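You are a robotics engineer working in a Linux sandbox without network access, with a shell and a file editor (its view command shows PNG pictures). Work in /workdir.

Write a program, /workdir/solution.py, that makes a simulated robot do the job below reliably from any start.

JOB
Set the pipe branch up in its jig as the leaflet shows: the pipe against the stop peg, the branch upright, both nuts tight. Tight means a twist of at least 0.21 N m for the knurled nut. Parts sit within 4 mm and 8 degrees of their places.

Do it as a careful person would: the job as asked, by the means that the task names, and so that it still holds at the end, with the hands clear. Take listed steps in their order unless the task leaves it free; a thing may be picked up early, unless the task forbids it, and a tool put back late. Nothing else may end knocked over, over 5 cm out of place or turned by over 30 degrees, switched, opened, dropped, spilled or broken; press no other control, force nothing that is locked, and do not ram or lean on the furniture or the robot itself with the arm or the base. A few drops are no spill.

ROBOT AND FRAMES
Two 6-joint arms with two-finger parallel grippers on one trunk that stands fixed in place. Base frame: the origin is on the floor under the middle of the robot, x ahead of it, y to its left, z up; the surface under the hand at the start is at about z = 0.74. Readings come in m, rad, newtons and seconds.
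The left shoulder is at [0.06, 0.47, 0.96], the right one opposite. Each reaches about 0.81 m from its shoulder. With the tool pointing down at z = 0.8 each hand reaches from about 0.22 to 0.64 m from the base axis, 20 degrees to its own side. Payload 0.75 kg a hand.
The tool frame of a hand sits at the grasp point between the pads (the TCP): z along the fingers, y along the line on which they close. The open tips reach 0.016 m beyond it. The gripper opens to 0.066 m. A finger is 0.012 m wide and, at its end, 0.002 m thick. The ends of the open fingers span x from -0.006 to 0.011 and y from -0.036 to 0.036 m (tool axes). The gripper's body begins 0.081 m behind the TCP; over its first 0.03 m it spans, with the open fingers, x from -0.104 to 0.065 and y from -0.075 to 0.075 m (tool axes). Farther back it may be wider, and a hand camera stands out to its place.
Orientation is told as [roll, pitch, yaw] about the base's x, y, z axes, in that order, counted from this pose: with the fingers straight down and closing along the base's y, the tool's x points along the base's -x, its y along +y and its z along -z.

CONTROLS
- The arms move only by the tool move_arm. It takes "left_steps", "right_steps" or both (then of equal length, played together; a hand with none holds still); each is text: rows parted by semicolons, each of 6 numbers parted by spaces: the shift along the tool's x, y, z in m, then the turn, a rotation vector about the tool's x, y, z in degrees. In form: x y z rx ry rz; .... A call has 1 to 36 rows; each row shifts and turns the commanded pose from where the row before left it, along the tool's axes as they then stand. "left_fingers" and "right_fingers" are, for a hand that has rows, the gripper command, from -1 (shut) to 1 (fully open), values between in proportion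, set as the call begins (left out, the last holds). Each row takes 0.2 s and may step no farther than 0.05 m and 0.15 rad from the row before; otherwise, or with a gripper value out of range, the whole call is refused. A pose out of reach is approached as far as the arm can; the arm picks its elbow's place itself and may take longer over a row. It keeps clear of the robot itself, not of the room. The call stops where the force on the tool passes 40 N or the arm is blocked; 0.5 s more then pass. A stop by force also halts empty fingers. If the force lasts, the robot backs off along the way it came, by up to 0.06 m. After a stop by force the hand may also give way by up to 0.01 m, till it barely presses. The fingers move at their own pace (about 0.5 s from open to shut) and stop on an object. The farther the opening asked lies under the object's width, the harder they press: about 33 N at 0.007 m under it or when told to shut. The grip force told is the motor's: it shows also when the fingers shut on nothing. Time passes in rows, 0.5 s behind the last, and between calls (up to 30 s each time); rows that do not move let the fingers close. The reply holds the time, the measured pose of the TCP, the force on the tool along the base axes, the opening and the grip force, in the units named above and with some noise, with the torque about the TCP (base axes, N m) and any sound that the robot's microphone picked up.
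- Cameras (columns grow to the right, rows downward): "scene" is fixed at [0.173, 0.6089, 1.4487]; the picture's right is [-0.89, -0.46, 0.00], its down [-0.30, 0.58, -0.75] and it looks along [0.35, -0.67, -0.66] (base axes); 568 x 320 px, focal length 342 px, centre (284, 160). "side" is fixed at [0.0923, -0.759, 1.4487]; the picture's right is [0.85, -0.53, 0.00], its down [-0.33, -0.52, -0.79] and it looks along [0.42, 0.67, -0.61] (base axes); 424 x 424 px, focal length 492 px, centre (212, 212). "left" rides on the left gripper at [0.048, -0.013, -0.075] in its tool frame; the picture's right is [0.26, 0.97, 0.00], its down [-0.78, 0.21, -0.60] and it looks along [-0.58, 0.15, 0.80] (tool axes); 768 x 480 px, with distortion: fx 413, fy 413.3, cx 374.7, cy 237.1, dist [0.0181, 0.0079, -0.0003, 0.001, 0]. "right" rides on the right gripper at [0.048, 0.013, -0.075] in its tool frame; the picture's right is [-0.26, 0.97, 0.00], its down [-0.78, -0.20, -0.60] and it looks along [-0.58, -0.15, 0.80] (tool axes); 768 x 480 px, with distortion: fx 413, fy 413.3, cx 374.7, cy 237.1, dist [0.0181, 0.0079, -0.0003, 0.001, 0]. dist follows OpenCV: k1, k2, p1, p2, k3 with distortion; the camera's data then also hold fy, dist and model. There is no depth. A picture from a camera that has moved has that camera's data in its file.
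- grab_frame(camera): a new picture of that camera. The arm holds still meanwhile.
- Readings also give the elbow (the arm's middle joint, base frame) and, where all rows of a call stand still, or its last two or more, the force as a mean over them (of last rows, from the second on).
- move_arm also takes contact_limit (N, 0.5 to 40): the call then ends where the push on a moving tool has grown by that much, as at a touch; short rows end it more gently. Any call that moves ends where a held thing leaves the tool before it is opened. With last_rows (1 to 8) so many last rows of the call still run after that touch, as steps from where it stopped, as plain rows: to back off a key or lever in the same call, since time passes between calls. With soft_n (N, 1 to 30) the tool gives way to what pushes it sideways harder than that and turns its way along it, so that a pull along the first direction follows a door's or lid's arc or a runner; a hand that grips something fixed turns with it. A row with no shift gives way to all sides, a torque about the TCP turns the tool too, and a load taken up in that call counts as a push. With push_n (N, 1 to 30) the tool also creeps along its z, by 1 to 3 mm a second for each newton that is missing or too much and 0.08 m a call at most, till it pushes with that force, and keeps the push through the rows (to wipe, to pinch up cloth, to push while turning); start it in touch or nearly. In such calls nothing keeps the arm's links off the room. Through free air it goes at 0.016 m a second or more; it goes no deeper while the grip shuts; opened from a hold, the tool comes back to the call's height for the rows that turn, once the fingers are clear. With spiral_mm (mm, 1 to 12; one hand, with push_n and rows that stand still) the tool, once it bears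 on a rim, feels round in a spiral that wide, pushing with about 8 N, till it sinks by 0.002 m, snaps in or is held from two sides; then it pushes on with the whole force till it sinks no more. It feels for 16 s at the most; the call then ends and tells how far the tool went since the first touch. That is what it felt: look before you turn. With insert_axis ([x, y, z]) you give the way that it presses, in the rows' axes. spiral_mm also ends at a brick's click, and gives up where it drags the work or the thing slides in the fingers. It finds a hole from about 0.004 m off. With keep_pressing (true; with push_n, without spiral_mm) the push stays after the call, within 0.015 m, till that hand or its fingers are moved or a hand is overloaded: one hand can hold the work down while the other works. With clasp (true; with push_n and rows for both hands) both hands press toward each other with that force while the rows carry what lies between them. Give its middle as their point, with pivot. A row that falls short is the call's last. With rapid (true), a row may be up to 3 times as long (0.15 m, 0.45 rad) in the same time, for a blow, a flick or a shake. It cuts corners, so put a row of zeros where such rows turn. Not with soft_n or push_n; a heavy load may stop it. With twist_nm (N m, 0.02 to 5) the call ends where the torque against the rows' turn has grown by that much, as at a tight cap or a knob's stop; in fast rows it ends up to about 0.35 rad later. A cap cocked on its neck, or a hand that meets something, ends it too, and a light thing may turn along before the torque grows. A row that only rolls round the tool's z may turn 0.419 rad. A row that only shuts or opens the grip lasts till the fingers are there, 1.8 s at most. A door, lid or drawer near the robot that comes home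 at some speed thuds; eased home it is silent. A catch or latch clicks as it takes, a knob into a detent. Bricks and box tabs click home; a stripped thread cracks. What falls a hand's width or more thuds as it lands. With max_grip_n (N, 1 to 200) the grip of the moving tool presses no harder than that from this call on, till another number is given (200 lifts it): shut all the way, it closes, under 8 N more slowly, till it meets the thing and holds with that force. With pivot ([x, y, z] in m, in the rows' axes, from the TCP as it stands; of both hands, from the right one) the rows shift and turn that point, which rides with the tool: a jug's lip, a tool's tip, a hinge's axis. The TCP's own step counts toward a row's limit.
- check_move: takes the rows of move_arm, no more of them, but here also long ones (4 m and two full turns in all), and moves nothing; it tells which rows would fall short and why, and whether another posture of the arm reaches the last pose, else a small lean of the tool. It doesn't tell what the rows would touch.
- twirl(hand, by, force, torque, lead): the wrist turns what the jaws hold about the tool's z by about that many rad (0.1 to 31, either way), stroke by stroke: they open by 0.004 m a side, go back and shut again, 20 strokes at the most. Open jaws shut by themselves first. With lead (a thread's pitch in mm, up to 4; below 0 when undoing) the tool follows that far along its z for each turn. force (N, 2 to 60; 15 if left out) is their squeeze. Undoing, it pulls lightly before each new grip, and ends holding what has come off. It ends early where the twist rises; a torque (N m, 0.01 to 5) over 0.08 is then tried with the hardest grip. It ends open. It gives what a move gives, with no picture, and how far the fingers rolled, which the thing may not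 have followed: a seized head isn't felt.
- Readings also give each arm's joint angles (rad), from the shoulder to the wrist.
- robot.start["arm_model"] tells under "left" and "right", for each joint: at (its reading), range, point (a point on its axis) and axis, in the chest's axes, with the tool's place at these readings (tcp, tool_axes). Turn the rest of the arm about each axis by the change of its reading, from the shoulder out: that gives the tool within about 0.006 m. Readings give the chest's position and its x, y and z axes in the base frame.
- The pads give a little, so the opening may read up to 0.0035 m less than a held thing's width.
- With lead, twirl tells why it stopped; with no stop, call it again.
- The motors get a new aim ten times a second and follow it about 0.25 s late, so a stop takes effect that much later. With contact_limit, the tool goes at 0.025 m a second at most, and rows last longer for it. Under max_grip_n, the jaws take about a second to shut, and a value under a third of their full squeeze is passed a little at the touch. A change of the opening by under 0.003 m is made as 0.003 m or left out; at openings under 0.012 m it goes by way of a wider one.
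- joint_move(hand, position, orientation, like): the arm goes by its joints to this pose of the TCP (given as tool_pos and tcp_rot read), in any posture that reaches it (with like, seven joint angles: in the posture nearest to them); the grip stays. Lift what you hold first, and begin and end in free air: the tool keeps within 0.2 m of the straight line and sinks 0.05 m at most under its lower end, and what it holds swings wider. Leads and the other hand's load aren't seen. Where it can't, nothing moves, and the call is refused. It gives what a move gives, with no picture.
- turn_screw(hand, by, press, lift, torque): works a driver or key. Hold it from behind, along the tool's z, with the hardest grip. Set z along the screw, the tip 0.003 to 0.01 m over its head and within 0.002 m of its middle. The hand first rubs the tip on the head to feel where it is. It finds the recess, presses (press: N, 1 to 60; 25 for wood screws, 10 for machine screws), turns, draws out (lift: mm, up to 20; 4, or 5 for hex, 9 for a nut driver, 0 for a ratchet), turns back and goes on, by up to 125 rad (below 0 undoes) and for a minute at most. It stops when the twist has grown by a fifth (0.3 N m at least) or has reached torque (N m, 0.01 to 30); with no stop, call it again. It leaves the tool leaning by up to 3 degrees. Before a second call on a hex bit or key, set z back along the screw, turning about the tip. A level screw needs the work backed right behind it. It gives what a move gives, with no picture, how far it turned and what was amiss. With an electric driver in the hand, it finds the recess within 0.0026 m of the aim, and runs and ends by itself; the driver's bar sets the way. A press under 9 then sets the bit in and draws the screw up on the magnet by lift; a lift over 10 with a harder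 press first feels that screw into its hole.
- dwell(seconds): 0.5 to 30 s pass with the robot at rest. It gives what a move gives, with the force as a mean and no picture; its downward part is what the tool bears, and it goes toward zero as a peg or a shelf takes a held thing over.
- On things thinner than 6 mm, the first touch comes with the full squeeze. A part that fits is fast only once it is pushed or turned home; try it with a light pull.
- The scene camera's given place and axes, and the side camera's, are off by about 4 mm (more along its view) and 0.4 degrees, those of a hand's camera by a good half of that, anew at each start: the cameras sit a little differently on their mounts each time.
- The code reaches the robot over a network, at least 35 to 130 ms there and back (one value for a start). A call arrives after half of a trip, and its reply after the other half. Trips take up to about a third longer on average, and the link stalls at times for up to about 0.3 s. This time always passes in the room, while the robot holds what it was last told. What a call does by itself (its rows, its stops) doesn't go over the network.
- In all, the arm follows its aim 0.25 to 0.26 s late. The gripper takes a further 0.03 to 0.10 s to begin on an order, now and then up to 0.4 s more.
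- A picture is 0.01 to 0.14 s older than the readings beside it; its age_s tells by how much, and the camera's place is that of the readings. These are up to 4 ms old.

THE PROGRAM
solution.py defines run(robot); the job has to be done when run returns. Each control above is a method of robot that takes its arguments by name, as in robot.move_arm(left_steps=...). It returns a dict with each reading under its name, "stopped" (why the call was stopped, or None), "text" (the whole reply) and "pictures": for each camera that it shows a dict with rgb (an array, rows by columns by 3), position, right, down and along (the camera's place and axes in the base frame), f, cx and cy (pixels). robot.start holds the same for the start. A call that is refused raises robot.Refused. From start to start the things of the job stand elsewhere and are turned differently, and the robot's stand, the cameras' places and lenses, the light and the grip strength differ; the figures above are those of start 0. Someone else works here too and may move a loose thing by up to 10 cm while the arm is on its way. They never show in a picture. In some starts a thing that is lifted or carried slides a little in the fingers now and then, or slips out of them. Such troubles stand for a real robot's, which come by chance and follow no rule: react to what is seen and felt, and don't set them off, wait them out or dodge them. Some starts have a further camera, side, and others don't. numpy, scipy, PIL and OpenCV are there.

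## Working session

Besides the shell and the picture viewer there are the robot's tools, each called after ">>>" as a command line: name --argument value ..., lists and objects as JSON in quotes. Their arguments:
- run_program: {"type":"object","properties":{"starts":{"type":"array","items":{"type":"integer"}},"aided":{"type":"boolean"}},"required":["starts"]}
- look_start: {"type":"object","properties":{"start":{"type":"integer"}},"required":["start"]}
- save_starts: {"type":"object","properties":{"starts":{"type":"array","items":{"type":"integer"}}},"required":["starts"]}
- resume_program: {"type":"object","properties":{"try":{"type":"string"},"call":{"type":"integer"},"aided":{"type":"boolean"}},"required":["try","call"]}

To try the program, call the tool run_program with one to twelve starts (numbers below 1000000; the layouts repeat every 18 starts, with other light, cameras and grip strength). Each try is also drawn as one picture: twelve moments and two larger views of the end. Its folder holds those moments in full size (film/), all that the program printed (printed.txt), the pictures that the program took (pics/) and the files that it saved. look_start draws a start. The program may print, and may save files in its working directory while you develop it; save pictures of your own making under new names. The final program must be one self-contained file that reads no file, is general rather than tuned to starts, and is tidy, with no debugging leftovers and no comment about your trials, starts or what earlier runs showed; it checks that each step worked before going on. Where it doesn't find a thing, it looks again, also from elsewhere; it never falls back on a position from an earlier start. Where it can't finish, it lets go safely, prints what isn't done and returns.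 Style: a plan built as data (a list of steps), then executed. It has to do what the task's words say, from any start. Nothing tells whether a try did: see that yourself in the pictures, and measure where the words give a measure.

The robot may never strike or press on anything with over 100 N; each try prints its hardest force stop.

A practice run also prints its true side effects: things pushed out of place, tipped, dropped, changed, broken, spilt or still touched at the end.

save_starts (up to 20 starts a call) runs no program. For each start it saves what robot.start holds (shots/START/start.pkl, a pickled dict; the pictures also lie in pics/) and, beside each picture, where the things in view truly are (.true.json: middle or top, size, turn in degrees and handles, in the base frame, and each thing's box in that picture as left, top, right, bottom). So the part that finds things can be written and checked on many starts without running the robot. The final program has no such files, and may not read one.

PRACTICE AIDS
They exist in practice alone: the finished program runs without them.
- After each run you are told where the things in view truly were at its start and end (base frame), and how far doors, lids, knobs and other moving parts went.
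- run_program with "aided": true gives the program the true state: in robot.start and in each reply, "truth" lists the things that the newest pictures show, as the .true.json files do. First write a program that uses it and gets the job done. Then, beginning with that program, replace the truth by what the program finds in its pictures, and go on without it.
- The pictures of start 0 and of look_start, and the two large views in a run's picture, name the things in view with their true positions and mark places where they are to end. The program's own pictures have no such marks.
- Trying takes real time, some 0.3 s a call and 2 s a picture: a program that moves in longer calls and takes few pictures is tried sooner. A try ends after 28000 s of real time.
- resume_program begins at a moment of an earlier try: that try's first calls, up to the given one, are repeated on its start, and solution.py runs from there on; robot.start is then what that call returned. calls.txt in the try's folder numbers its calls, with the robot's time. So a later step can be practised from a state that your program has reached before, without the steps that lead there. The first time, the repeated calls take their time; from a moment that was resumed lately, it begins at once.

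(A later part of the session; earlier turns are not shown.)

View /workdir/v/a.png

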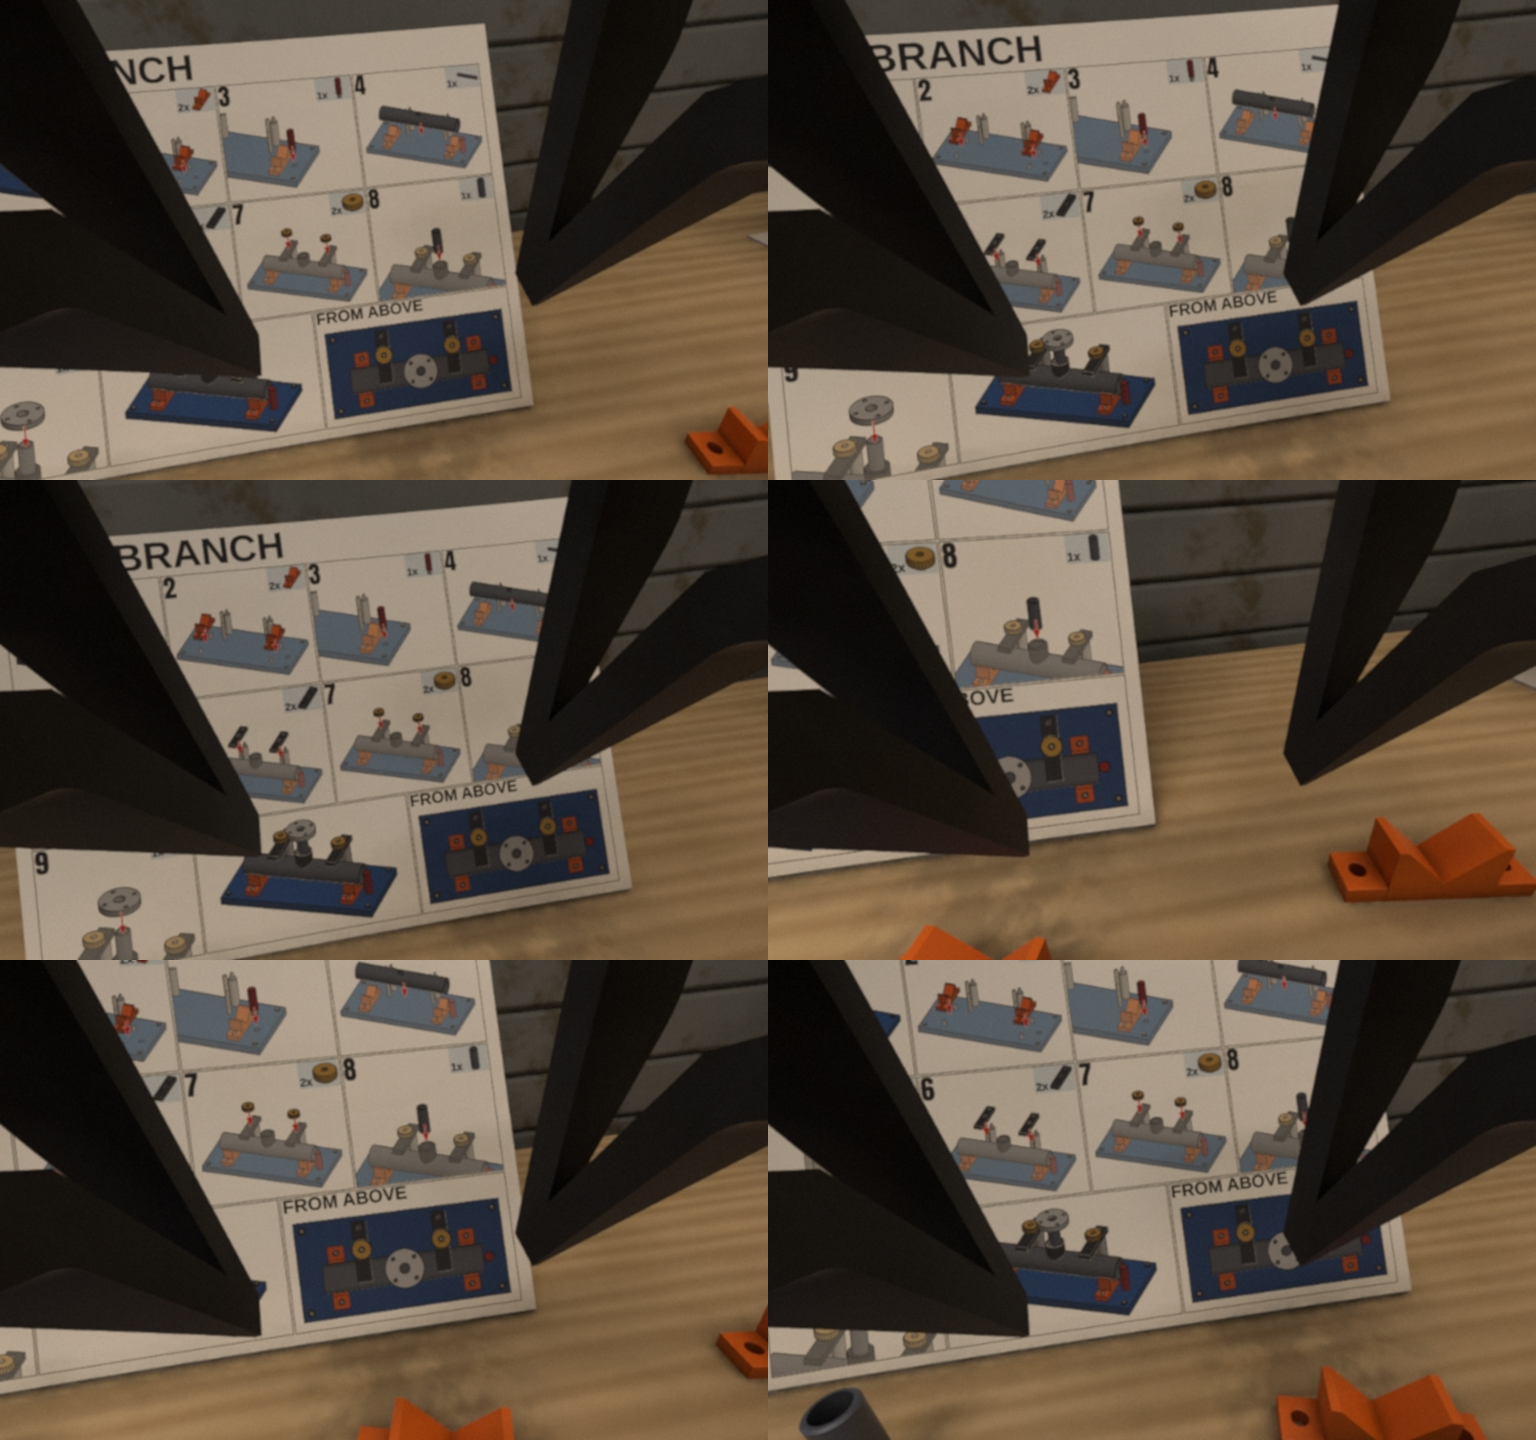

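```bash
cd /workdir; python3 - <<'E'
import cv2,numpy as np
ims=[cv2.imread(f'runs/003_start0/pics/{n:03d}_right.png')[::-1,::-1] for n in (17,19,21,24)]
g=np.vstack([np.hstack(ims[2*r:2*r+2]) for r in range(2)])
cv2.imwrite('v/a.png',(255*(g/255.)**0.7).astype(np.uint8))
im=cv2.imread('runs/003_start0/pics/012_right.png')[::-1,::-1]
im2=cv2.imread('runs/003_start0/pics/014_right.png')[::-1,::-1]
cv2.imwrite('v/b.png',(255*(cv2.resize(im2[0:380,130:660],None,fx=3,fy=3,interpolation=cv2.INTER_CUBIC)/255.)**0.7).astype(np.uint8))
E
```

```text
(no output)
```

View /workdir/v/a.png

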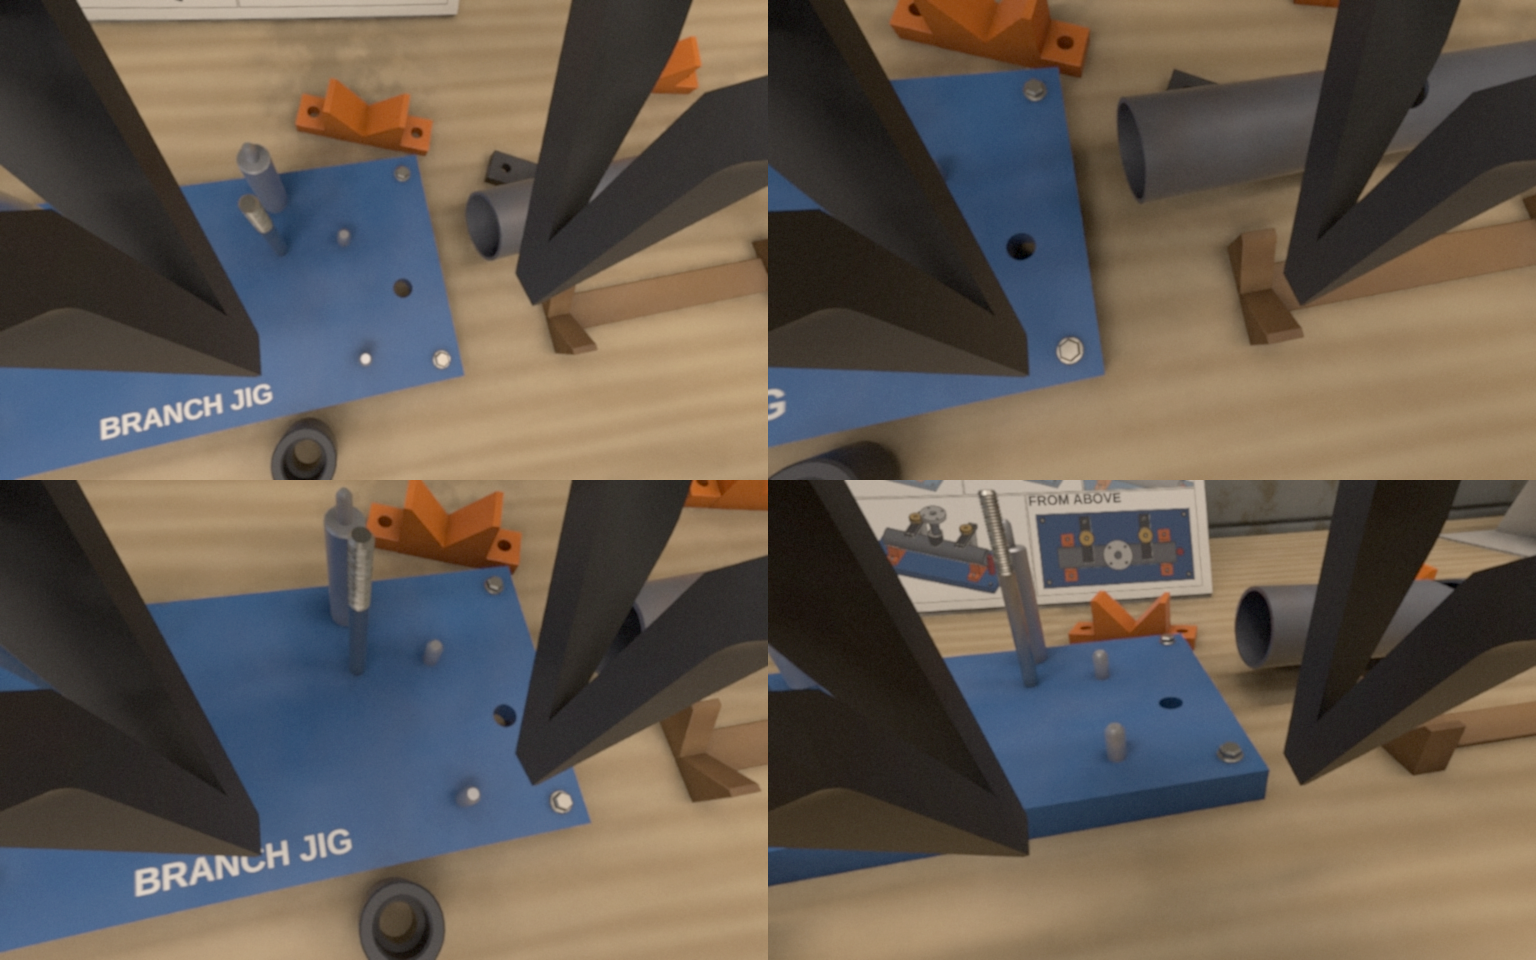

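View /workdir/v/b.png

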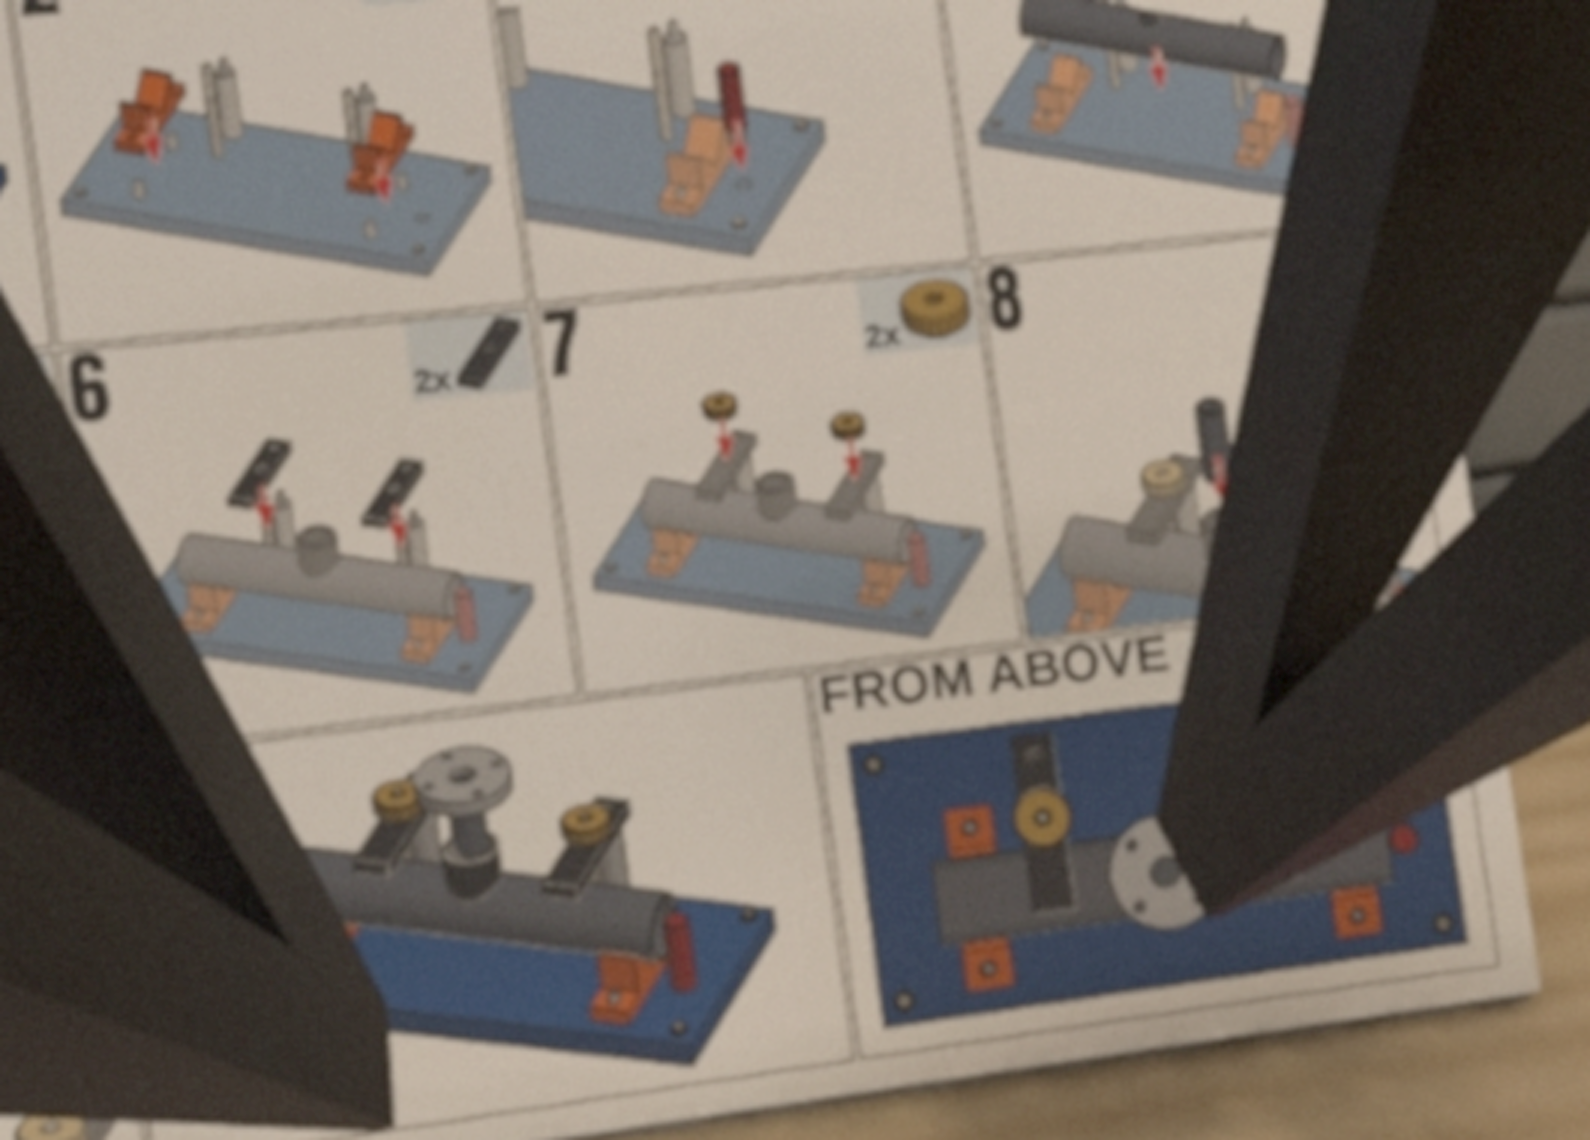

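```bash
cd /workdir; cat > dev/kin.py <<'E'
import numpy as np
from scipy.spatial.transform import Rotation as Rot
R0=np.diag([-1.,1,-1])
UPPER,BEND,FORE,HAND=0.30585,np.radians(11.227),0.3,0.1998
SIGN={'left':-1,'right':1}
SHOULDER={'left':np.array([.06,.47,.96]),'right':np.array([.06,-.47,.96])}
M=np.array([[0,0,1.],[0,1,0],[-1,0,0]])
def rx(a): c,s=np.cos(a),np.sin(a); return np.array([[1,0,0],[0,c,-s],[0,s,c]])
def ry(a): c,s=np.cos(a),np.sin(a); return np.array([[c,0,s],[0,1,0],[-s,0,c]])
def rz(a): c,s=np.cos(a),np.sin(a); return np.array([[c,-s,0],[s,c,0],[0,0,1]])
def T(R=np.eye(3),p=(0,0,0)):
    A=np.eye(4);A[:3,:3]=R;A[:3,3]=p;return A
def fk(h,q):
    s=SIGN[h];A=rz(s*q[0]);F=A@ry(q[1]+q[2]-np.pi/2)
    W=SHOULDER[h]+UPPER*(A@ry(q[1]+BEND)[:,2])+FORE*F[:,0]
    R=F@rx(s*q[3])@ry(q[4])@rx(s*q[5])@M
    return T(R,W+HAND*R[:,2])
def ik(h,P):
    s=SIGN[h];R=P[:3,:3];d=P[:3,3]-HAND*R[:,2]-SHOULDER[h]
    r=np.hypot(d[0],d[1]);L=np.linalg.norm(d)
    c=(L*L-UPPER**2-FORE**2)/(2*UPPER*FORE)
    if abs(c)>1: return None
    e=np.arccos(c);a=np.arctan2(d[1],d[0])
    q1=np.arctan2(r,d[2])-np.arctan2(FORE*np.sin(e),UPPER+FORE*c)-BEND;q2=e+BEND
    N=(rz(a)@ry(q1+q2-np.pi/2)).T@R@M.T
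    return np.array([s*a,q1,q2,s*np.arctan2(N[1,0],-N[2,0]),np.arccos(np.clip(N[0,0],-1,1)),s*np.arctan2(N[0,1],N[0,2])])
def pose(r,h): return T(Rot.from_euler('xyz',r[h+'_tcp_rot']).as_matrix()@R0,r[h+'_tool_pos'])
def joints(r,h): return np.delete(np.array(r[h+'_joint angles']),2)
def rows(A,B,step=0.04,ang=0.13,n=None):
    p,R,p1,R1=A[:3,3],A[:3,:3],B[:3,3],B[:3,:3]
    rv=Rot.from_matrix(R.T@R1).as_rotvec()
    n=n or max(1,int(np.ceil(max(np.linalg.norm(p1-p)/step,np.linalg.norm(rv)/ang))))
    out=[];Rk=R
    for k in range(n):
        d=Rk.T@(p1-p)/n
        out.append(' '.join('%.6f'%v for v in list(d)+list(np.degrees(rv/n))))
        Rk=Rk@Rot.from_rotvec(rv/n).as_matrix()
    return '; '.join(out)
def E(p,r=0,pi=0,y=0): return T(Rot.from_euler('xyz',[r,pi,y],degrees=True).as_matrix()@R0,p)
E
python3 - <<'E'
import sys;sys.path.insert(0,'dev')
from kin import *
import pickle
np.set_printoptions(precision=4,suppress=True,linewidth=160)
for i in range(0,18,2):
    s=pickle.load(open(f'shots/{i}/start.pkl','rb'))
    for h in('left','right'):
        m=s['arm_model'][h];q=np.delete(m['at'],2);P=fk(h,q);pt=np.array(m['point'])
        d=pt[3]-pt[1]
        print(h,(P[:3,3]-[0,0,.96]-m['tcp'])*1000,np.abs(P[:3,:3].T-m['tool_axes']).max().round(4),ik(h,pose(s,h))-q,np.linalg.norm(d).round(5),np.degrees(np.arctan2(np.hypot(d[0],d[1]),d[2])-q[1]).round(3),np.linalg.norm(pt[5]-m['tcp']).round(5), s[h+'_tcp_rot'])
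E
cat > dev/e1.py <<'E'
import pickle
def run(robot):
    log=[]
    cmd={h:pose(robot.start,h) for h in('left','right')}
    def go(h,P,**k):
        r=robot.move_arm(**{h+'_steps':rows(cmd[h],P)},**k)
        cmd[h]=P
        log.append((h,P,{a:b for a,b in r.items() if a not in('pictures','truth')}))
        return r
    for h,P in(('right',E([0.42,-0.15,0.95],0,-20,0)),('left',E([0.42,0.3,0.95],0,0,0))):
        go(h,cmd[h]);go(h,cmd[h])
        go(h,P)
        q0=ik(h,P)
        for j in range(6):
            for d in [0.002,0.004,0.008,0.012,0.016,0.024,0.032,0.04,0.042,0.044,0.04,0.032,0.024,0.016,0.008,0,-0.008,-0.016,-0.024,-0.026,-0.028,-0.028,-0.02,-0.01,0]:
                q=q0.copy();q[j]+=d
                go(h,fk(h,q))
    pickle.dump(log,open('log.pkl','wb'))
E
cat dev/kin.py dev/e1.py > solution.py
```

```text
left [-0.0471  0.0039 -0.0586] 0.0008 [ 0.0008 -0.0002  0.0001 -0.0017 -0.0001  0.0021] 0.30584 11.233 0.19972 [0.012, 0.005, 0.0]
right [-0.088  -0.0809 -0.0491] 0.0008 [ 0.0007 -0.0005  0.0004 -0.0006 -0.0013  0.0015] 0.30586 11.234 0.1998 [-0.005, 0.002, 0.002]
left [-0.0487  0.066  -0.0437] 0.0009 [ 0.0002 -0.0013  0.002  -0.0001 -0.0023  0.0015] 0.3059 11.226 0.19972 [0.01, 0.007, -0.002]
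right [-0.078   0.0132 -0.0041] 0.001 [ 0.0001 -0.0008  0.001  -0.0005 -0.0017  0.0003] 0.30588 11.222 0.19981 [-0.007, 0.007, 0.002]
left [-0.0373  0.0375 -0.065 ] 0.0009 [ 0.0003 -0.001   0.0013 -0.0005 -0.0012  0.002 ] 0.30584 11.217 0.19972 [0.01, 0.007, 0.0]
right [-0.0429 -0.0309  0.0141] 0.0009 [-0.0002 -0.0001 -0.0002 -0.0001  0.0003  0.001 ] 0.3058 11.228 0.19972 [-0.007, 0.012, 0.001]
left [-0.0716  0.0248 -0.0764] 0.0009 [ 0.0002  0.0002  0.0002  0.     -0.0005  0.0017] 0.30584 11.235 0.19972 [0.012, 0.009, 0.0]
right [-0.0139  0.0362 -0.0496] 0.0009 [-0.0001  0.0008 -0.0016 -0.0001  0.0011  0.0005] 0.3059 11.219 0.19981 [-0.007, 0.006, 0.0]
left [-0.0499 -0.0427 -0.0409] 0.0009 [ 0.0007 -0.0003 -0.     -0.0011 -0.0003  0.0009] 0.30583 11.237 0.19971 [0.01, 0.005, -0.002]
right [-0.0978 -0.0437  0.0113] 0.0008 [ 0.0006  0.0004 -0.0009 -0.001   0.0003  0.0018] 0.30587 11.22 0.19981 [-0.011, 0.005, 0.0]
left [-0.0817  0.026  -0.0761] 0.0009 [ 0.0006 -0.0011  0.0017 -0.0011 -0.0021  0.0021] 0.30586 11.228 0.19971 [0.009, 0.005, 0.0]
right [-0.0416 -0.0322  0.0055] 0.0008 [ 0.0002  0.     -0.     -0.0008 -0.0005  0.0003] 0.30581 11.232 0.19971 [-0.009, 0.005, 0.002]
left [-0.0251 -0.0002 -0.0353] 0.0008 [ 0.0002  0.0007 -0.0007 -0.0009  0.0007 -0.0003] 0.30583 11.229 0.19981 [0.011, 0.005, -0.002]
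right [-0.0396 -0.0418 -0.0518] 0.0009 [ 0.0001  0.0002 -0.0004 -0.0002  0.0002  0.0014] 0.30584 11.228 0.19972 [-0.011, 0.007, 0.002]
left [-0.1296  0.0331 -0.1432] 0.001 [ 0.0003  0.0005 -0.0006 -0.0008 -0.0002 -0.    ] 0.30584 11.218 0.19972 [0.012, 0.007, -0.002]
right [-0.085   0.0248 -0.0171] 0.0009 [ 0.0003  0.0002 -0.0006 -0.0007  0.0009  0.001 ] 0.30586 11.229 0.19981 [-0.007, 0.011, 0.002]
left [-0.0479  0.0273 -0.1023] 0.0009 [ 0.     -0.0016  0.0016 -0.0005 -0.002   0.0006] 0.30584 11.234 0.19971 [0.008, 0.005, -0.002]
right [-0.0828 -0.0607  0.007 ] 0.0009 [ 0.0003  0.0006 -0.0008 -0.0016  0.      0.001 ] 0.30584 11.23 0.19981 [-0.009, 0.003, 0.0]
```

>>> run_program --starts '[0,1]'

```text
start 0: the program ran to its end; ended at 242 s after 306 calls; force stops 0; side effects: none; picture: runs/004_start0/film.png
truly, at the start (base frame, m): vee block middle [0.588, -0.186, 0.757], turned 160.0 degrees; clamp strap middle [0.525, -0.308, 0.745], turned -27.0 degrees; vee block middle [0.603, -0.404, 0.757], turned 170.0 degrees; clamp strap middle [0.289, -0.27, 0.745], turned -141.0 degrees; drilled pipe middle [0.507, -0.358, 0.771], turned -85.0 degrees; stop peg middle [0.59, 0.288, 0.771], turned -12.0 degrees; branch saddle middle [0.39, -0.118, 0.755], turned -84.0 degrees; short branch pipe middle [0.623, 0.05, 0.77], turned -110.0 degrees; pipe flange middle [0.494, 0.18, 0.749], turned -118.0 degrees; knurled nut middle [0.41, 0.182, 0.748], turned -35.0 degrees; knurled nut middle [0.389, 0.272, 0.748], turned 98.0 degrees
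truly, at the end (base frame, m): vee block middle [0.588, -0.186, 0.757], turned 160.0 degrees; clamp strap middle [0.525, -0.308, 0.745], turned -27.0 degrees; vee block middle [0.603, -0.404, 0.757], turned 170.0 degrees; clamp strap middle [0.289, -0.27, 0.745], turned -141.0 degrees; drilled pipe middle [0.507, -0.358, 0.771], turned -85.0 degrees; stop peg middle [0.59, 0.288, 0.771], turned -12.0 degrees; branch saddle middle [0.39, -0.118, 0.755], turned -84.0 degrees; short branch pipe middle [0.623, 0.05, 0.77], turned -110.0 degrees; pipe flange middle [0.494, 0.18, 0.749], turned -118.0 degrees; knurled nut middle [0.41, 0.182, 0.748], turned -35.0 degrees; knurled nut middle [0.389, 0.272, 0.748], turned 98.0 degrees; square tube leg middle [0.465, 0.44, 0.795], turned -90.0 degrees; square tube leg middle [0.555, 0.44, 0.795], turned -90.0 degrees; short apron middle [0.52, 0.514, 0.769], turned 0.0 degrees; cross rib middle [0.52, 0.548, 0.769], turned 0.0 degrees; short apron middle [0.52, 0.582, 0.769], turned 0.0 degrees

start 1: the program ran to its end; ended at 254 s after 306 calls; force stops 0; side effects: none; picture: runs/004_start1/film.png
truly, at the start (base frame, m): vee block middle [0.551, -0.249, 0.757], turned -87.0 degrees; clamp strap middle [0.745, -0.355, 0.745], turned 107.0 degrees; vee block middle [0.617, -0.298, 0.757], turned -93.0 degrees; clamp strap middle [0.409, -0.233, 0.745], turned 43.0 degrees; drilled pipe middle [0.528, -0.395, 0.764], turned 177.0 degrees; stop peg middle [0.584, 0.23, 0.771], turned 8.0 degrees; branch saddle middle [0.375, -0.091, 0.755], turned 123.0 degrees; short branch pipe middle [0.639, 0.135, 0.77], turned 176.0 degrees; pipe flange middle [0.716, 0.25, 0.749], turned -57.0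 degrees; knurled nut middle [0.418, 0.072, 0.748], turned -117.0 degrees; knurled nut middle [0.328, 0.083, 0.748], turned -126.0 degrees
truly, at the end (base frame, m): vee block middle [0.551, -0.249, 0.757], turned -87.0 degrees; clamp strap middle [0.745, -0.355, 0.745], turned 107.0 degrees; vee block middle [0.617, -0.298, 0.757], turned -93.0 degrees; clamp strap middle [0.409, -0.233, 0.745], turned 43.0 degrees; drilled pipe middle [0.528, -0.395, 0.764], turned 177.0 degrees; stop peg middle [0.584, 0.23, 0.771], turned 8.0 degrees; branch saddle middle [0.375, -0.091, 0.755], turned 123.0 degrees; short branch pipe middle [0.639, 0.135, 0.77], turned 176.0 degrees; pipe flange middle [0.716, 0.25, 0.749], turned -57.0 degrees; knurled nut middle [0.418, 0.072, 0.748], turned -117.0 degrees; knurled nut middle [0.328, 0.083, 0.748], turned -126.0 degrees; square tube leg middle [0.515, 0.44, 0.795], turned -90.0 degrees; square tube leg middle [0.605, 0.44, 0.795], turned -90.0 degrees; short apron middle [0.57, 0.514, 0.769], turned 0.0 degrees; cross rib middle [0.57, 0.548, 0.769], turned 0.0 degrees; short apron middle [0.57, 0.582, 0.769], turned 0.0 degrees
```

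```bash
cd /workdir; ls runs/*; ls
```

```text
runs/002_start1:
pics

runs/003_start0:
calls.txt
film
film.png
pics
printed.txt
solution.py

runs/004_start0:
calls.txt
film
film.png
log.pkl
pics
printed.txt
solution.py

runs/004_start1:
calls.txt
film
film.png
log.pkl
pics
printed.txt
solution.py
dev
pics
runs
shots
solution.py
start0
v
```

```bash
cd /workdir; python3 - <<'E'
import sys;sys.path.insert(0,'dev')
from kin import *
import pickle
np.set_printoptions(precision=1,suppress=True,linewidth=200)
log=pickle.load(open('runs/004_start0/log.pkl','rb'))
for h,P,r in log[:3]+log[153:156]:
    print(h,(pose(r,h)-P)[:3,3]*1000,(ik(h,pose(r,h))-ik(h,P))*1000,r[h+'_force'],r['time'])
for b in (3,156):
  h=log[b][0];q0=ik(h,log[b-1][1])
  for j in range(6):
    L=log[b+25*j:b+25*j+25]
    print('j',j);print(np.array([(ik(h,P)-q0)[j] for _,P,r in L])*1000)
    print(np.array([(ik(h,pose(r,h))-ik(h,P))[j] for _,P,r in L])*1000)
    print(' others',(ik(h,pose(L[-1][2],h))-ik(h,L[-1][1]))*1000)
E
```

```text
right [-0.1 -0.2  0. ] [-0.2 -0.7  0.9 -0.  -0.1 -0.2] [0.3, 1.1, 2.1] 0.8
right [-0.1 -0.2 -0.1] [-0.6 -0.4  0.8  0.8  0.3 -0.5] [1.1, 0.9, 1.8] 1.6
right [-3.2 -0.6  2.2] [ 2.3 -9.7  5.7  6.2  5.7 -2. ] [-0.5, -0.8, 1.8] 3.5
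left [ 0.   0.  -0.4] [-0.6 -2.5  5.2  1.5 -5.3 -0.4] [0.6, -0.3, -0.6] 121.8
left [ 0.   0.  -0.4] [-0.6 -2.5  5.2  1.5 -5.3 -0.4] [0.4, 0.0, -0.1] 122.5
left [-1.6 -2.7  5.5] [  4.8 -13.   -1.1   6.3   3.5   0.9] [1.5, 0.1, 2.0] 124.7
j 0
[  2.   4.   8.  12.  16.  24.  32.  40.  42.  44.  40.  32.  24.  16.   8.  -0.  -8. -16. -24. -26. -28. -28. -20. -10.  -0.]
[ 0.9 -2.2 -2.3 -0.7 -3.6 -3.3 -2.7 -6.1 -5.5 -3.1  1.6 -0.6  2.   2.5 -0.4  1.6 -1.6  2.2  2.8  0.9 -1.  -1.3 -4.6 -0.3 -1.2]
 others [-1.2 -1.  -3.5  0.5  8.2  2.1]
j 1
[  2.   4.   8.  12.  16.  24.  32.  40.  42.  44.  40.  32.  24.  16.   8.   0.  -8. -16. -24. -26. -28. -28. -20. -10.   0.]
[ -3.4  -5.3  -7.5  -5.   -6.8 -10.2 -10.9 -12.2  -6.1  -8.1  -3.8   4.8  12.9  20.8  28.6  31.3  32.6  33.9  33.9  31.3  32.1  32.   23.5  13.5   3.2]
 others [-2.9  3.2 -0.2  7.3 -0.1 -7.6]
j 2
[  2.   4.   8.  12.  16.  24.  32.  40.  42.  44.  40.  32.  24.  16.   8.  -0.  -8. -16. -24. -26. -28. -28. -20. -10.  -0.]
[-2.3 -3.8 -2.7 -1.3  2.2 -4.  -3.1 -6.7 -5.5 -0.2  3.2  5.9  8.8  5.8  7.4  5.7 -1.6  1.7  9.5  4.3  2.5  1.1 -4.3 -8.  -9.2]
 others [-1.6  4.8 -9.2  0.4  1.4  1. ]
j 3
[  2.   4.   8.  12.  16.  24.  32.  40.  42.  44.  40.  32.  24.  16.   8.   0.  -8. -16. -24. -26. -28. -28. -20. -10.   0.]
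[-2.  -2.4 -0.4 -2.3 -4.9 -3.7  0.2 -4.5  1.7  1.7  5.7  8.9  7.   8.5  9.4  6.5  7.   7.   7.1  4.5  6.5  6.5  0.3  4.4  3.7]
 others [-2.7  4.7  0.2  3.7  1.8 -3.2]
j 4
[  2.   4.   8.  12.  16.  24.  32.  40.  42.  44.  40.  32.  24.  16.   8.   0.  -8. -16. -24. -26. -28. -28. -20. -10.   0.]
[  1.6  -0.4  -2.6  -7.8  -1.3  -5.1  -3.1 -11.3 -10.9 -11.3  -7.5   2.6   8.6   5.2   6.    4.8   2.8   6.9   0.9   3.3   5.3   5.8  -2.7  -3.6  -3.1]
 others [-2.8  5.   1.9  0.3 -3.1 -1.1]
j 5
[  2.   4.   8.  12.  16.  24.  32.  40.  42.  44.  40.  32.  24.  16.   8.  -0.  -8. -16. -24. -26. -28. -28. -20. -10.  -0.]
[ -3.1  -4.3  -7.5 -10.2  -6.3  -4.5  -5.5  -7.8  -8.7 -10.6  -6.4   2.1   8.2   2.    4.9   6.1   2.8   8.4   0.6   2.6   4.5   5.7  -6.7 -12.2  -9.3]
 others [-3.5  5.   3.   2.9 -0.8 -9.3]
j 0
[  2.   4.   8.  12.  16.  24.  32.  40.  42.  44.  40.  32.  24.  16.   8.   0.  -8. -16. -24. -26. -28. -28. -20. -10.   0.]
[ -2.4  -4.3  -9.  -10.5  -7.8  -6.7  -7.5  -7.7  -6.   -6.9  -3.3  -2.1  -3.3  -1.3  -1.8  -1.6  -0.1   0.2  -1.3  -1.5  -1.8  -1.8  -7.   -5.6  -5.8]
 others [-5.8 -6.1  2.9 14.8 -4.6 -5.5]
j 1
[  2.   4.   8.  12.  16.  24.  32.  40.  42.  44.  40.  32.  24.  16.   8.  -0.  -8. -16. -24. -26. -28. -28. -20. -10.  -0.]
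[ -7.8  -8.9 -12.4 -16.1 -13.5 -12.4 -10.5 -10.8 -12.6 -14.3 -10.2  -0.    7.3  15.   22.5  24.2  26.5  21.1  27.2  24.5  24.5  24.5  16.6   5.6  -3.9]
 others [ -6.1  -3.9   4.2  17.1  -3.3 -11.5]
j 2
[  2.   4.   8.  12.  16.  24.  32.  40.  42.  44.  40.  32.  24.  16.   8.   0.  -8. -16. -24. -26. -28. -28. -20. -10.   0.]
[  2.6   1.   -2.1   2.7  -1.5  -5.7  -2.4  -6.3  -6.8  -1.1   2.1  10.5  12.3   8.1  11.6   9.8  12.   11.5  10.8   6.7   7.7   8.2  -0.3 -11.5  -4.6]
 others [ -6.7  -1.9  -4.6  16.3  -2.8 -11.9]
j 3
[  2.   4.   8.  12.  16.  24.  32.  40.  42.  44.  40.  32.  24.  16.   8.   0.  -8. -16. -24. -26. -28. -28. -20. -10.   0.]
[15.2 13.2 17.7 14.1 18.6 10.6  9.6 12.9 10.9 16.9 20.9 23.2 18.5 20.  22.3 21.4 20.4 20.3 22.3 18.1 20.6 20.6 14.  11.9 12.6]
 others [ -7.9  -1.1   1.6  12.6   1.7 -13.8]
j 4
[  2.   4.   8.  12.  16.  24.  32.  40.  42.  44.  40.  32.  24.  16.   8.  -0.  -8. -16. -24. -26. -28. -28. -20. -10.  -0.]
[-2.7 -5.  -5.4 -9.5 -2.7 -5.6 -8.5 -1.5 -1.9 -3.4  0.1  6.6  2.2  4.3  1.2  5.6 -1.3  3.7 -1.   0.7  2.7  2.8 -5.6 -9.1 -3.9]
 others [ -7.8   1.2  -0.8  18.   -3.9 -10.5]
j 5
[  2.   4.   8.  12.  16.  24.  32.  40.  42.  44.  40.  32.  24.  16.   8.   0.  -8. -16. -24. -26. -28. -28. -20. -10.   0.]
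[-12.4 -14.6 -18.6 -13.  -17.6 -18.8 -25.1 -11.1 -13.4 -15.4 -11.4 -13.  -10.2 -11.2  -9.   -5.3 -11.8 -10.9  -8.6  -6.5  -4.4  -4.5 -12.5 -21.6 -11.6]
 others [ -8.7   1.9  -0.1  15.5  -0.9 -11.6]
```

```bash
cd /workdir; python3 - <<'E'
import sys;sys.path.insert(0,'dev')
from kin import *
import pickle
np.set_printoptions(precision=1,suppress=True,linewidth=200,floatmode='fixed',sign=' ')
log=pickle.load(open('runs/004_start0/log.pkl','rb'))
b=3;h='right';q0=ik(h,log[b-1][1])
for k in list(range(b+50,b+75))+list(range(b+125,b+150)):
    _,P,r=log[k]
    print(' '.join('%6.1f'%x for x in (ik(h,P)-q0)*1000),'|',' '.join('%6.1f'%x for x in (ik(h,pose(r,h))-q0)*1000),'|',' '.join('%5.0f'%x for x in (joints(r,h)-q0)*1000),'|',(pose(r,h)-P)[:3,3]*1000,r[h+'_force'],r['time'])
E
```

```text
   0.0    0.0    2.0   -0.0    0.0    0.0 |   -3.6    3.0   -0.3    7.5   -0.0   -8.3 |    -3     4    -1     7     0    -9 | [ 0.6 -0.1 -1.0] [1.0, 0.0, -0.9] 43.1
   0.0   -0.0    4.0   -0.0    0.0   -0.0 |   -2.8    3.2    0.2    4.2   -0.3   -6.6 |    -3     4    -1     6     0    -9 | [ 1.1  0.2 -0.5] [0.5, 0.9, 0.1] 43.9
  -0.0   -0.0    8.0    0.0    0.0   -0.0 |   -2.8    3.5    5.3    5.0    1.0   -7.7 |    -3     4     6     6     0    -9 | [ 0.6 -0.1 -1.1] [1.4, 1.8, 0.9] 44.7
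   0.0    0.0   12.0   -0.0    0.0    0.0 |   -2.2    3.3   10.7   -1.2   -0.9   -2.6 |    -3     4     9     2     0    -5 | [ 1.2 -0.5 -1.0] [2.1, 0.9, 1.7] 45.5
   0.0    0.0   16.0   -0.0   -0.0    0.0 |   -2.7    2.1   18.2    0.6   -3.7   -4.4 |    -3     4    16     2    -2    -5 | [ 0.7 -0.8 -1.6] [1.2, 1.9, 1.0] 46.2
   0.0    0.0   24.0   -0.0   -0.0   -0.0 |   -2.9    2.9   20.0    2.6   -2.3   -5.1 |    -3     4    20     4    -2    -5 | [ 1.6  0.4 -0.1] [0.8, 0.4, 0.3] 47.0
  -0.0    0.0   32.0    0.0   -0.0    0.0 |   -2.3    3.1   28.9    1.2   -2.5   -2.5 |    -3     4    27     2    -2    -5 | [ 1.4  0.3 -0.4] [1.7, 1.3, 0.9] 47.8
   0.0    0.0   40.0   -0.0    0.0    0.0 |   -3.2    2.9   33.3    2.9   -2.8   -6.1 |    -3     4    32     2    -2    -5 | [ 2.2  1.0  0.8] [1.3, 0.2, 0.5] 48.6
   0.0   -0.0   42.0    0.0    0.0    0.0 |   -1.8    3.9   36.5    1.1   -0.4   -4.8 |    -3     4    37     2    -2    -5 | [ 1.5  0.7 -0.1] [0.8, 1.4, 0.9] 49.3
  -0.0    0.0   44.0   -0.0    0.0   -0.0 |   -2.4    2.9   43.8    0.8   -2.1   -2.7 |    -3     4    42     2    -2    -5 | [ 0.9 -0.4 -1.3] [1.4, 0.3, 0.6] 50.3
   0.0    0.0   40.0   -0.0    0.0    0.0 |   -3.1    2.9   43.2    5.7   -0.5   -4.3 |    -3     4    42     6     0    -5 | [-0.4 -1.2 -2.6] [-2.2, -2.3, -1.7] 51.1
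  -0.0    0.0   32.0    0.0   -0.0    0.0 |   -2.6    4.1   37.9    3.9   -0.4   -3.8 |    -3     4    37     6     0    -5 | [-0.9 -1.8 -4.0] [-1.6, -2.0, -0.1] 51.9
   0.0    0.0   24.0   -0.0   -0.0   -0.0 |   -2.4    4.4   32.8    3.7    0.3   -3.7 |    -3     4    34     4     1    -4 | [-1.5 -2.5 -5.1] [-0.9, -1.4, -0.7] 52.6
   0.0    0.0   16.0   -0.0   -0.0    0.0 |   -2.1    4.0   21.8    2.9    2.6   -1.9 |    -3     4    21     4     1    -4 | [-1.2 -2.2 -4.0] [-2.6, -2.6, -2.7] 53.4
  -0.0   -0.0    8.0    0.0    0.0   -0.0 |   -2.1    3.6   15.4    3.0    2.0   -1.6 |    -3     4    16     4     1    -4 | [-1.4 -2.3 -4.4] [-1.8, -2.2, -1.3] 54.2
  -0.0    0.0   -0.0    0.0    0.0   -0.0 |   -2.2    3.8    5.7    2.5    1.5   -2.8 |    -3     4     6     4     1    -4 | [-0.9 -2.0 -3.9] [-2.8, -3.2, -0.7] 54.9
   0.0    0.0   -8.0    0.0   -0.0    0.0 |   -2.2    3.6   -9.6    1.4    5.5   -3.3 |    -3     4   -10     4     5    -4 | [ 0.2 -1.2 -1.5] [-1.0, -2.3, -1.2] 55.7
   0.0    0.0  -16.0   -0.0   -0.0    0.0 |   -1.8    3.6  -14.3    1.2    4.2   -2.1 |    -3     4   -15     4     5    -4 | [-0.4 -1.6 -2.5] [-2.6, -2.2, -1.1] 56.5
   0.0    0.0  -24.0   -0.0   -0.0    0.0 |   -1.4    3.1  -14.5   -0.8    2.2    0.8 |    -3     4   -17     2     3    -2 | [-1.4 -2.9 -4.7] [-1.1, -2.9, -0.5] 57.3
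   0.0    0.0  -26.0    0.0    0.0    0.0 |   -1.8    4.6  -21.7   -0.3    3.0    0.7 |    -3     4   -20    -0     3    -2 | [-0.5 -2.1 -3.8] [-2.0, -3.4, -0.4] 58.0
   0.0    0.0  -28.0    0.0    0.0   -0.0 |   -1.8    3.2  -25.5   -0.4    2.2    1.2 |    -3     4   -27    -0     3    -2 | [-0.1 -1.6 -2.5] [-2.7, -3.0, -1.6] 58.8
   0.0    0.0  -28.0    0.0    0.0   -0.0 |   -1.7    3.7  -26.9   -0.3    3.1    1.0 |    -3     4   -27    -0     3    -2 | [ 0.0 -1.4 -2.3] [-2.3, -3.3, -1.3] 59.6
   0.0   -0.0  -20.0   -0.0    0.0    0.0 |   -1.7    4.8  -24.3   -0.4   -0.9    0.0 |    -3     4   -24    -0     0    -2 | [ 1.5  0.3 -0.8] [0.5, 1.2, 1.1] 60.4
   0.0    0.0  -10.0   -0.0    0.0   -0.0 |   -2.3    4.2  -18.0    1.3   -0.9   -1.7 |    -3     4   -19     2     0    -2 | [ 2.1  1.1  0.7] [1.1, 0.8, 1.4] 61.1
  -0.0    0.0   -0.0    0.0    0.0   -0.0 |   -1.6    4.8   -9.2    0.4    1.4    1.0 |    -3     4    -8     2     0    -2 | [ 2.0  1.1  0.7] [1.4, 0.8, 0.5] 61.9
  -0.0    0.0   -0.0    0.0    0.0    2.0 |   -2.8    5.0    1.9    0.3   -3.1   -1.1 |    -3     6     1     2    -2    -2 | [ 0.8 -0.9 -2.9] [-1.2, -1.9, -0.4] 102.0
  -0.0    0.0   -0.0    0.0    0.0    4.0 |   -2.6    5.6    0.5    2.5   -1.4   -0.3 |    -3     6     1     4    -2    -2 | [ 0.5 -0.6 -2.9] [0.8, 0.8, -0.4] 102.7
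  -0.0    0.0   -0.0    0.0    0.0    8.0 |   -2.8    6.0   -0.2    4.1    0.6    0.5 |    -3     6     1     4     0    -0 | [ 0.3 -0.7 -3.0] [-0.2, 0.0, -1.1] 103.5
  -0.0    0.0   -0.0    0.0    0.0   12.0 |   -2.5    4.8    0.8    3.8    1.0    1.8 |    -3     6     1     6     0     2 | [-0.0 -0.9 -2.8] [-0.4, -0.6, -0.3] 104.3
  -0.0    0.0   -0.0    0.0    0.0   16.0 |   -3.0    4.2    2.1    4.5   -0.6    9.7 |    -3     6     1     6     0     9 | [-0.0 -1.0 -2.9] [0.5, 0.9, 0.7] 105.0
  -0.0    0.0   -0.0    0.0    0.0   24.0 |   -2.4    5.3    0.8    3.0    1.5   19.5 |    -3     6     1     6     0    17 | [-0.0 -1.0 -3.0] [2.2, 1.6, 0.9] 105.8
  -0.0    0.0   -0.0    0.0    0.0   32.0 |   -2.7    4.3    2.7    3.8   -0.6   26.5 |    -3     6     2     6     0    24 | [-0.1 -1.1 -3.1] [0.6, 1.8, 0.8] 106.6
  -0.0    0.0   -0.0    0.0    0.0   40.0 |   -3.2    3.5    3.9    4.8   -2.6   32.2 |    -3     6     2     4     0    33 | [-0.1 -1.1 -3.1] [1.3, 1.5, 1.7] 107.4
  -0.0    0.0   -0.0    0.0    0.0   42.0 |   -2.8    4.3    3.0    3.4   -0.7   33.3 |    -3     6     2     4     0    33 | [-0.1 -1.2 -3.2] [0.6, 1.1, -0.1] 108.1
  -0.0    0.0   -0.0    0.0    0.0   44.0 |   -2.8    4.4    3.2    3.4   -1.0   33.4 |    -3     6     2     4     0    33 | [-0.1 -1.2 -3.3] [0.5, 0.5, -0.1] 108.9
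  -0.0    0.0   -0.0    0.0    0.0   40.0 |   -2.6    4.2    3.5    3.3   -1.0   33.6 |    -3     6     2     4    -2    33 | [-0.2 -1.2 -3.3] [0.1, 1.3, 0.0] 109.7
  -0.0    0.0   -0.0    0.0    0.0   32.0 |   -2.3    4.9    3.2    3.2   -1.3   34.1 |    -3     6     2     4    -2    33 | [-0.2 -1.0 -3.5] [0.4, 0.6, 0.1] 110.5
  -0.0    0.0   -0.0    0.0    0.0   24.0 |   -2.2    4.4    4.2   -2.2   -2.0   32.2 |    -3     6     4    -0    -2    30 | [ 0.4 -1.6 -3.3] [0.6, 0.2, 0.2] 111.4
  -0.0    0.0   -0.0    0.0    0.0   16.0 |   -2.2    4.9    2.7    3.2   -0.6   18.0 |    -3     6     4     6    -2    17 | [-0.2 -1.0 -3.4] [-0.2, -1.9, -0.5] 112.2
  -0.0    0.0   -0.0    0.0    0.0    8.0 |   -2.4    4.6    3.2    3.6   -1.3   12.9 |    -3     6     2     6     0    12 | [-0.2 -1.0 -3.4] [-1.4, -0.4, -0.9] 113.0
  -0.0    0.0   -0.0    0.0    0.0   -0.0 |   -2.9    5.2    1.9    2.8    0.5    6.1 |    -3     6     2     2     0     5 | [ 0.1 -1.3 -3.3] [0.5, 0.0, 0.4] 114.0
  -0.0    0.0   -0.0    0.0    0.0   -8.0 |   -2.2    4.9    3.8   -2.6   -1.8   -5.2 |    -3     6     4    -0    -2    -9 | [ 0.5 -1.6 -3.4] [-0.3, 0.4, -0.3] 114.7
  -0.0    0.0   -0.0    0.0    0.0  -16.0 |   -2.5    4.5    4.1   -2.1   -2.3   -7.6 |    -3     6     4    -0    -2    -9 | [ 0.5 -1.6 -3.3] [-0.5, -1.0, -0.4] 115.5
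  -0.0    0.0   -0.0    0.0    0.0  -24.0 |   -2.5    4.1    4.5    1.1   -3.0  -23.4 |    -3     6     2     2    -2   -26 | [ 0.1 -1.3 -3.4] [-0.7, -0.3, -0.5] 116.3
  -0.0    0.0   -0.0    0.0    0.0  -26.0 |   -2.5    4.1    4.5    1.1   -3.0  -23.4 |    -3     6     2     2    -2   -26 | [ 0.1 -1.3 -3.4] [-1.0, -0.7, -0.4] 117.0
  -0.0    0.0   -0.0    0.0    0.0  -28.0 |   -2.5    4.0    4.4    1.1   -2.7  -23.5 |    -3     6     2     2     0   -26 | [ 0.1 -1.3 -3.3] [-0.5, -1.0, -0.1] 117.8
  -0.0    0.0   -0.0    0.0    0.0  -28.0 |   -1.9    4.9    3.0   -0.3   -0.4  -22.3 |    -3     6     2     2     0   -26 | [ 0.1 -1.3 -3.3] [-0.8, 0.1, 0.2] 118.6
  -0.0    0.0   -0.0    0.0    0.0  -20.0 |   -3.3    5.1    2.3    1.9   -2.5  -26.7 |    -3     6     2     2    -4   -26 | [ 0.6 -1.1 -3.2] [1.8, 1.9, 1.7] 119.3
  -0.0    0.0   -0.0    0.0    0.0  -10.0 |   -3.2    5.2    2.3    2.6   -0.1  -22.2 |    -3     6     4     4     0   -21 | [ 0.2 -1.4 -3.4] [-0.5, -0.4, -0.5] 120.2
  -0.0    0.0   -0.0    0.0    0.0   -0.0 |   -3.5    5.0    3.0    2.9   -0.8   -9.3 |    -3     6     4     4    -2    -9 | [ 0.2 -1.5 -3.5] [1.6, 1.4, 0.1] 121.0
```

```bash
cd /workdir; cat > dev/e1.py <<'E'
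import pickle
def run(robot):
    log=[]
    cmd={h:pose(robot.start,h) for h in('left','right')}
    def go(h,P,n=None,**k):
        r=robot.move_arm(**{h+'_steps':rows(cmd[h],P,n=n)},**k)
        cmd[h]=P
        log.append((h,P,{a:b for a,b in r.items() if a not in('pictures','truth')}))
        return r
    h,P='right',E([0.48,-0.1,0.9],0,-25,0)
    go(h,P)
    q0=ik(h,P)
    for j in (0,1,2,4):
        q=q0.copy();q[j]-=0.06;go(h,fk(h,q))
        for d in np.arange(30)*0.0007:
            q=q0.copy();q[j]+=d
            go(h,fk(h,q))
        for d in np.arange(1,11)*0.003:
            q=q0.copy();q[j]+=d+29*0.0007
            go(h,fk(h,q),n=8)
    pickle.dump(log,open('log.pkl','wb'))
E
cat dev/kin.py dev/e1.py > solution.py
```

```text
(no output)
```

>>> run_program --starts '[0]' --aided true

```text
start 0: the program ran to its end; ended at 186 s after 165 calls; force stops 0; side effects: none; picture: runs/005_start0/film.png
truly, at the start (base frame, m): vee block middle [0.588, -0.186, 0.757], turned 160.0 degrees; clamp strap middle [0.525, -0.308, 0.745], turned -27.0 degrees; vee block middle [0.603, -0.404, 0.757], turned 170.0 degrees; clamp strap middle [0.289, -0.27, 0.745], turned -141.0 degrees; drilled pipe middle [0.507, -0.358, 0.771], turned -85.0 degrees; stop peg middle [0.59, 0.288, 0.771], turned -12.0 degrees; branch saddle middle [0.39, -0.118, 0.755], turned -84.0 degrees; short branch pipe middle [0.623, 0.05, 0.77], turned -110.0 degrees; pipe flange middle [0.494, 0.18, 0.749], turned -118.0 degrees; knurled nut middle [0.41, 0.182, 0.748], turned -35.0 degrees; knurled nut middle [0.389, 0.272, 0.748], turned 98.0 degrees
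truly, at the end (base frame, m): vee block middle [0.588, -0.186, 0.757], turned 160.0 degrees; clamp strap middle [0.525, -0.308, 0.745], turned -27.0 degrees; vee block middle [0.603, -0.404, 0.757], turned 170.0 degrees; clamp strap middle [0.289, -0.27, 0.745], turned -141.0 degrees; drilled pipe middle [0.507, -0.358, 0.771], turned -85.0 degrees; stop peg middle [0.59, 0.288, 0.771], turned -12.0 degrees; branch saddle middle [0.39, -0.118, 0.755], turned -84.0 degrees; short branch pipe middle [0.623, 0.05, 0.77], turned -110.0 degrees; pipe flange middle [0.494, 0.18, 0.749], turned -118.0 degrees; knurled nut middle [0.41, 0.182, 0.748], turned -35.0 degrees; knurled nut middle [0.389, 0.272, 0.748], turned 98.0 degrees; leaflet middle [0.781, -0.07, 0.873], turned -94.0 degrees
```

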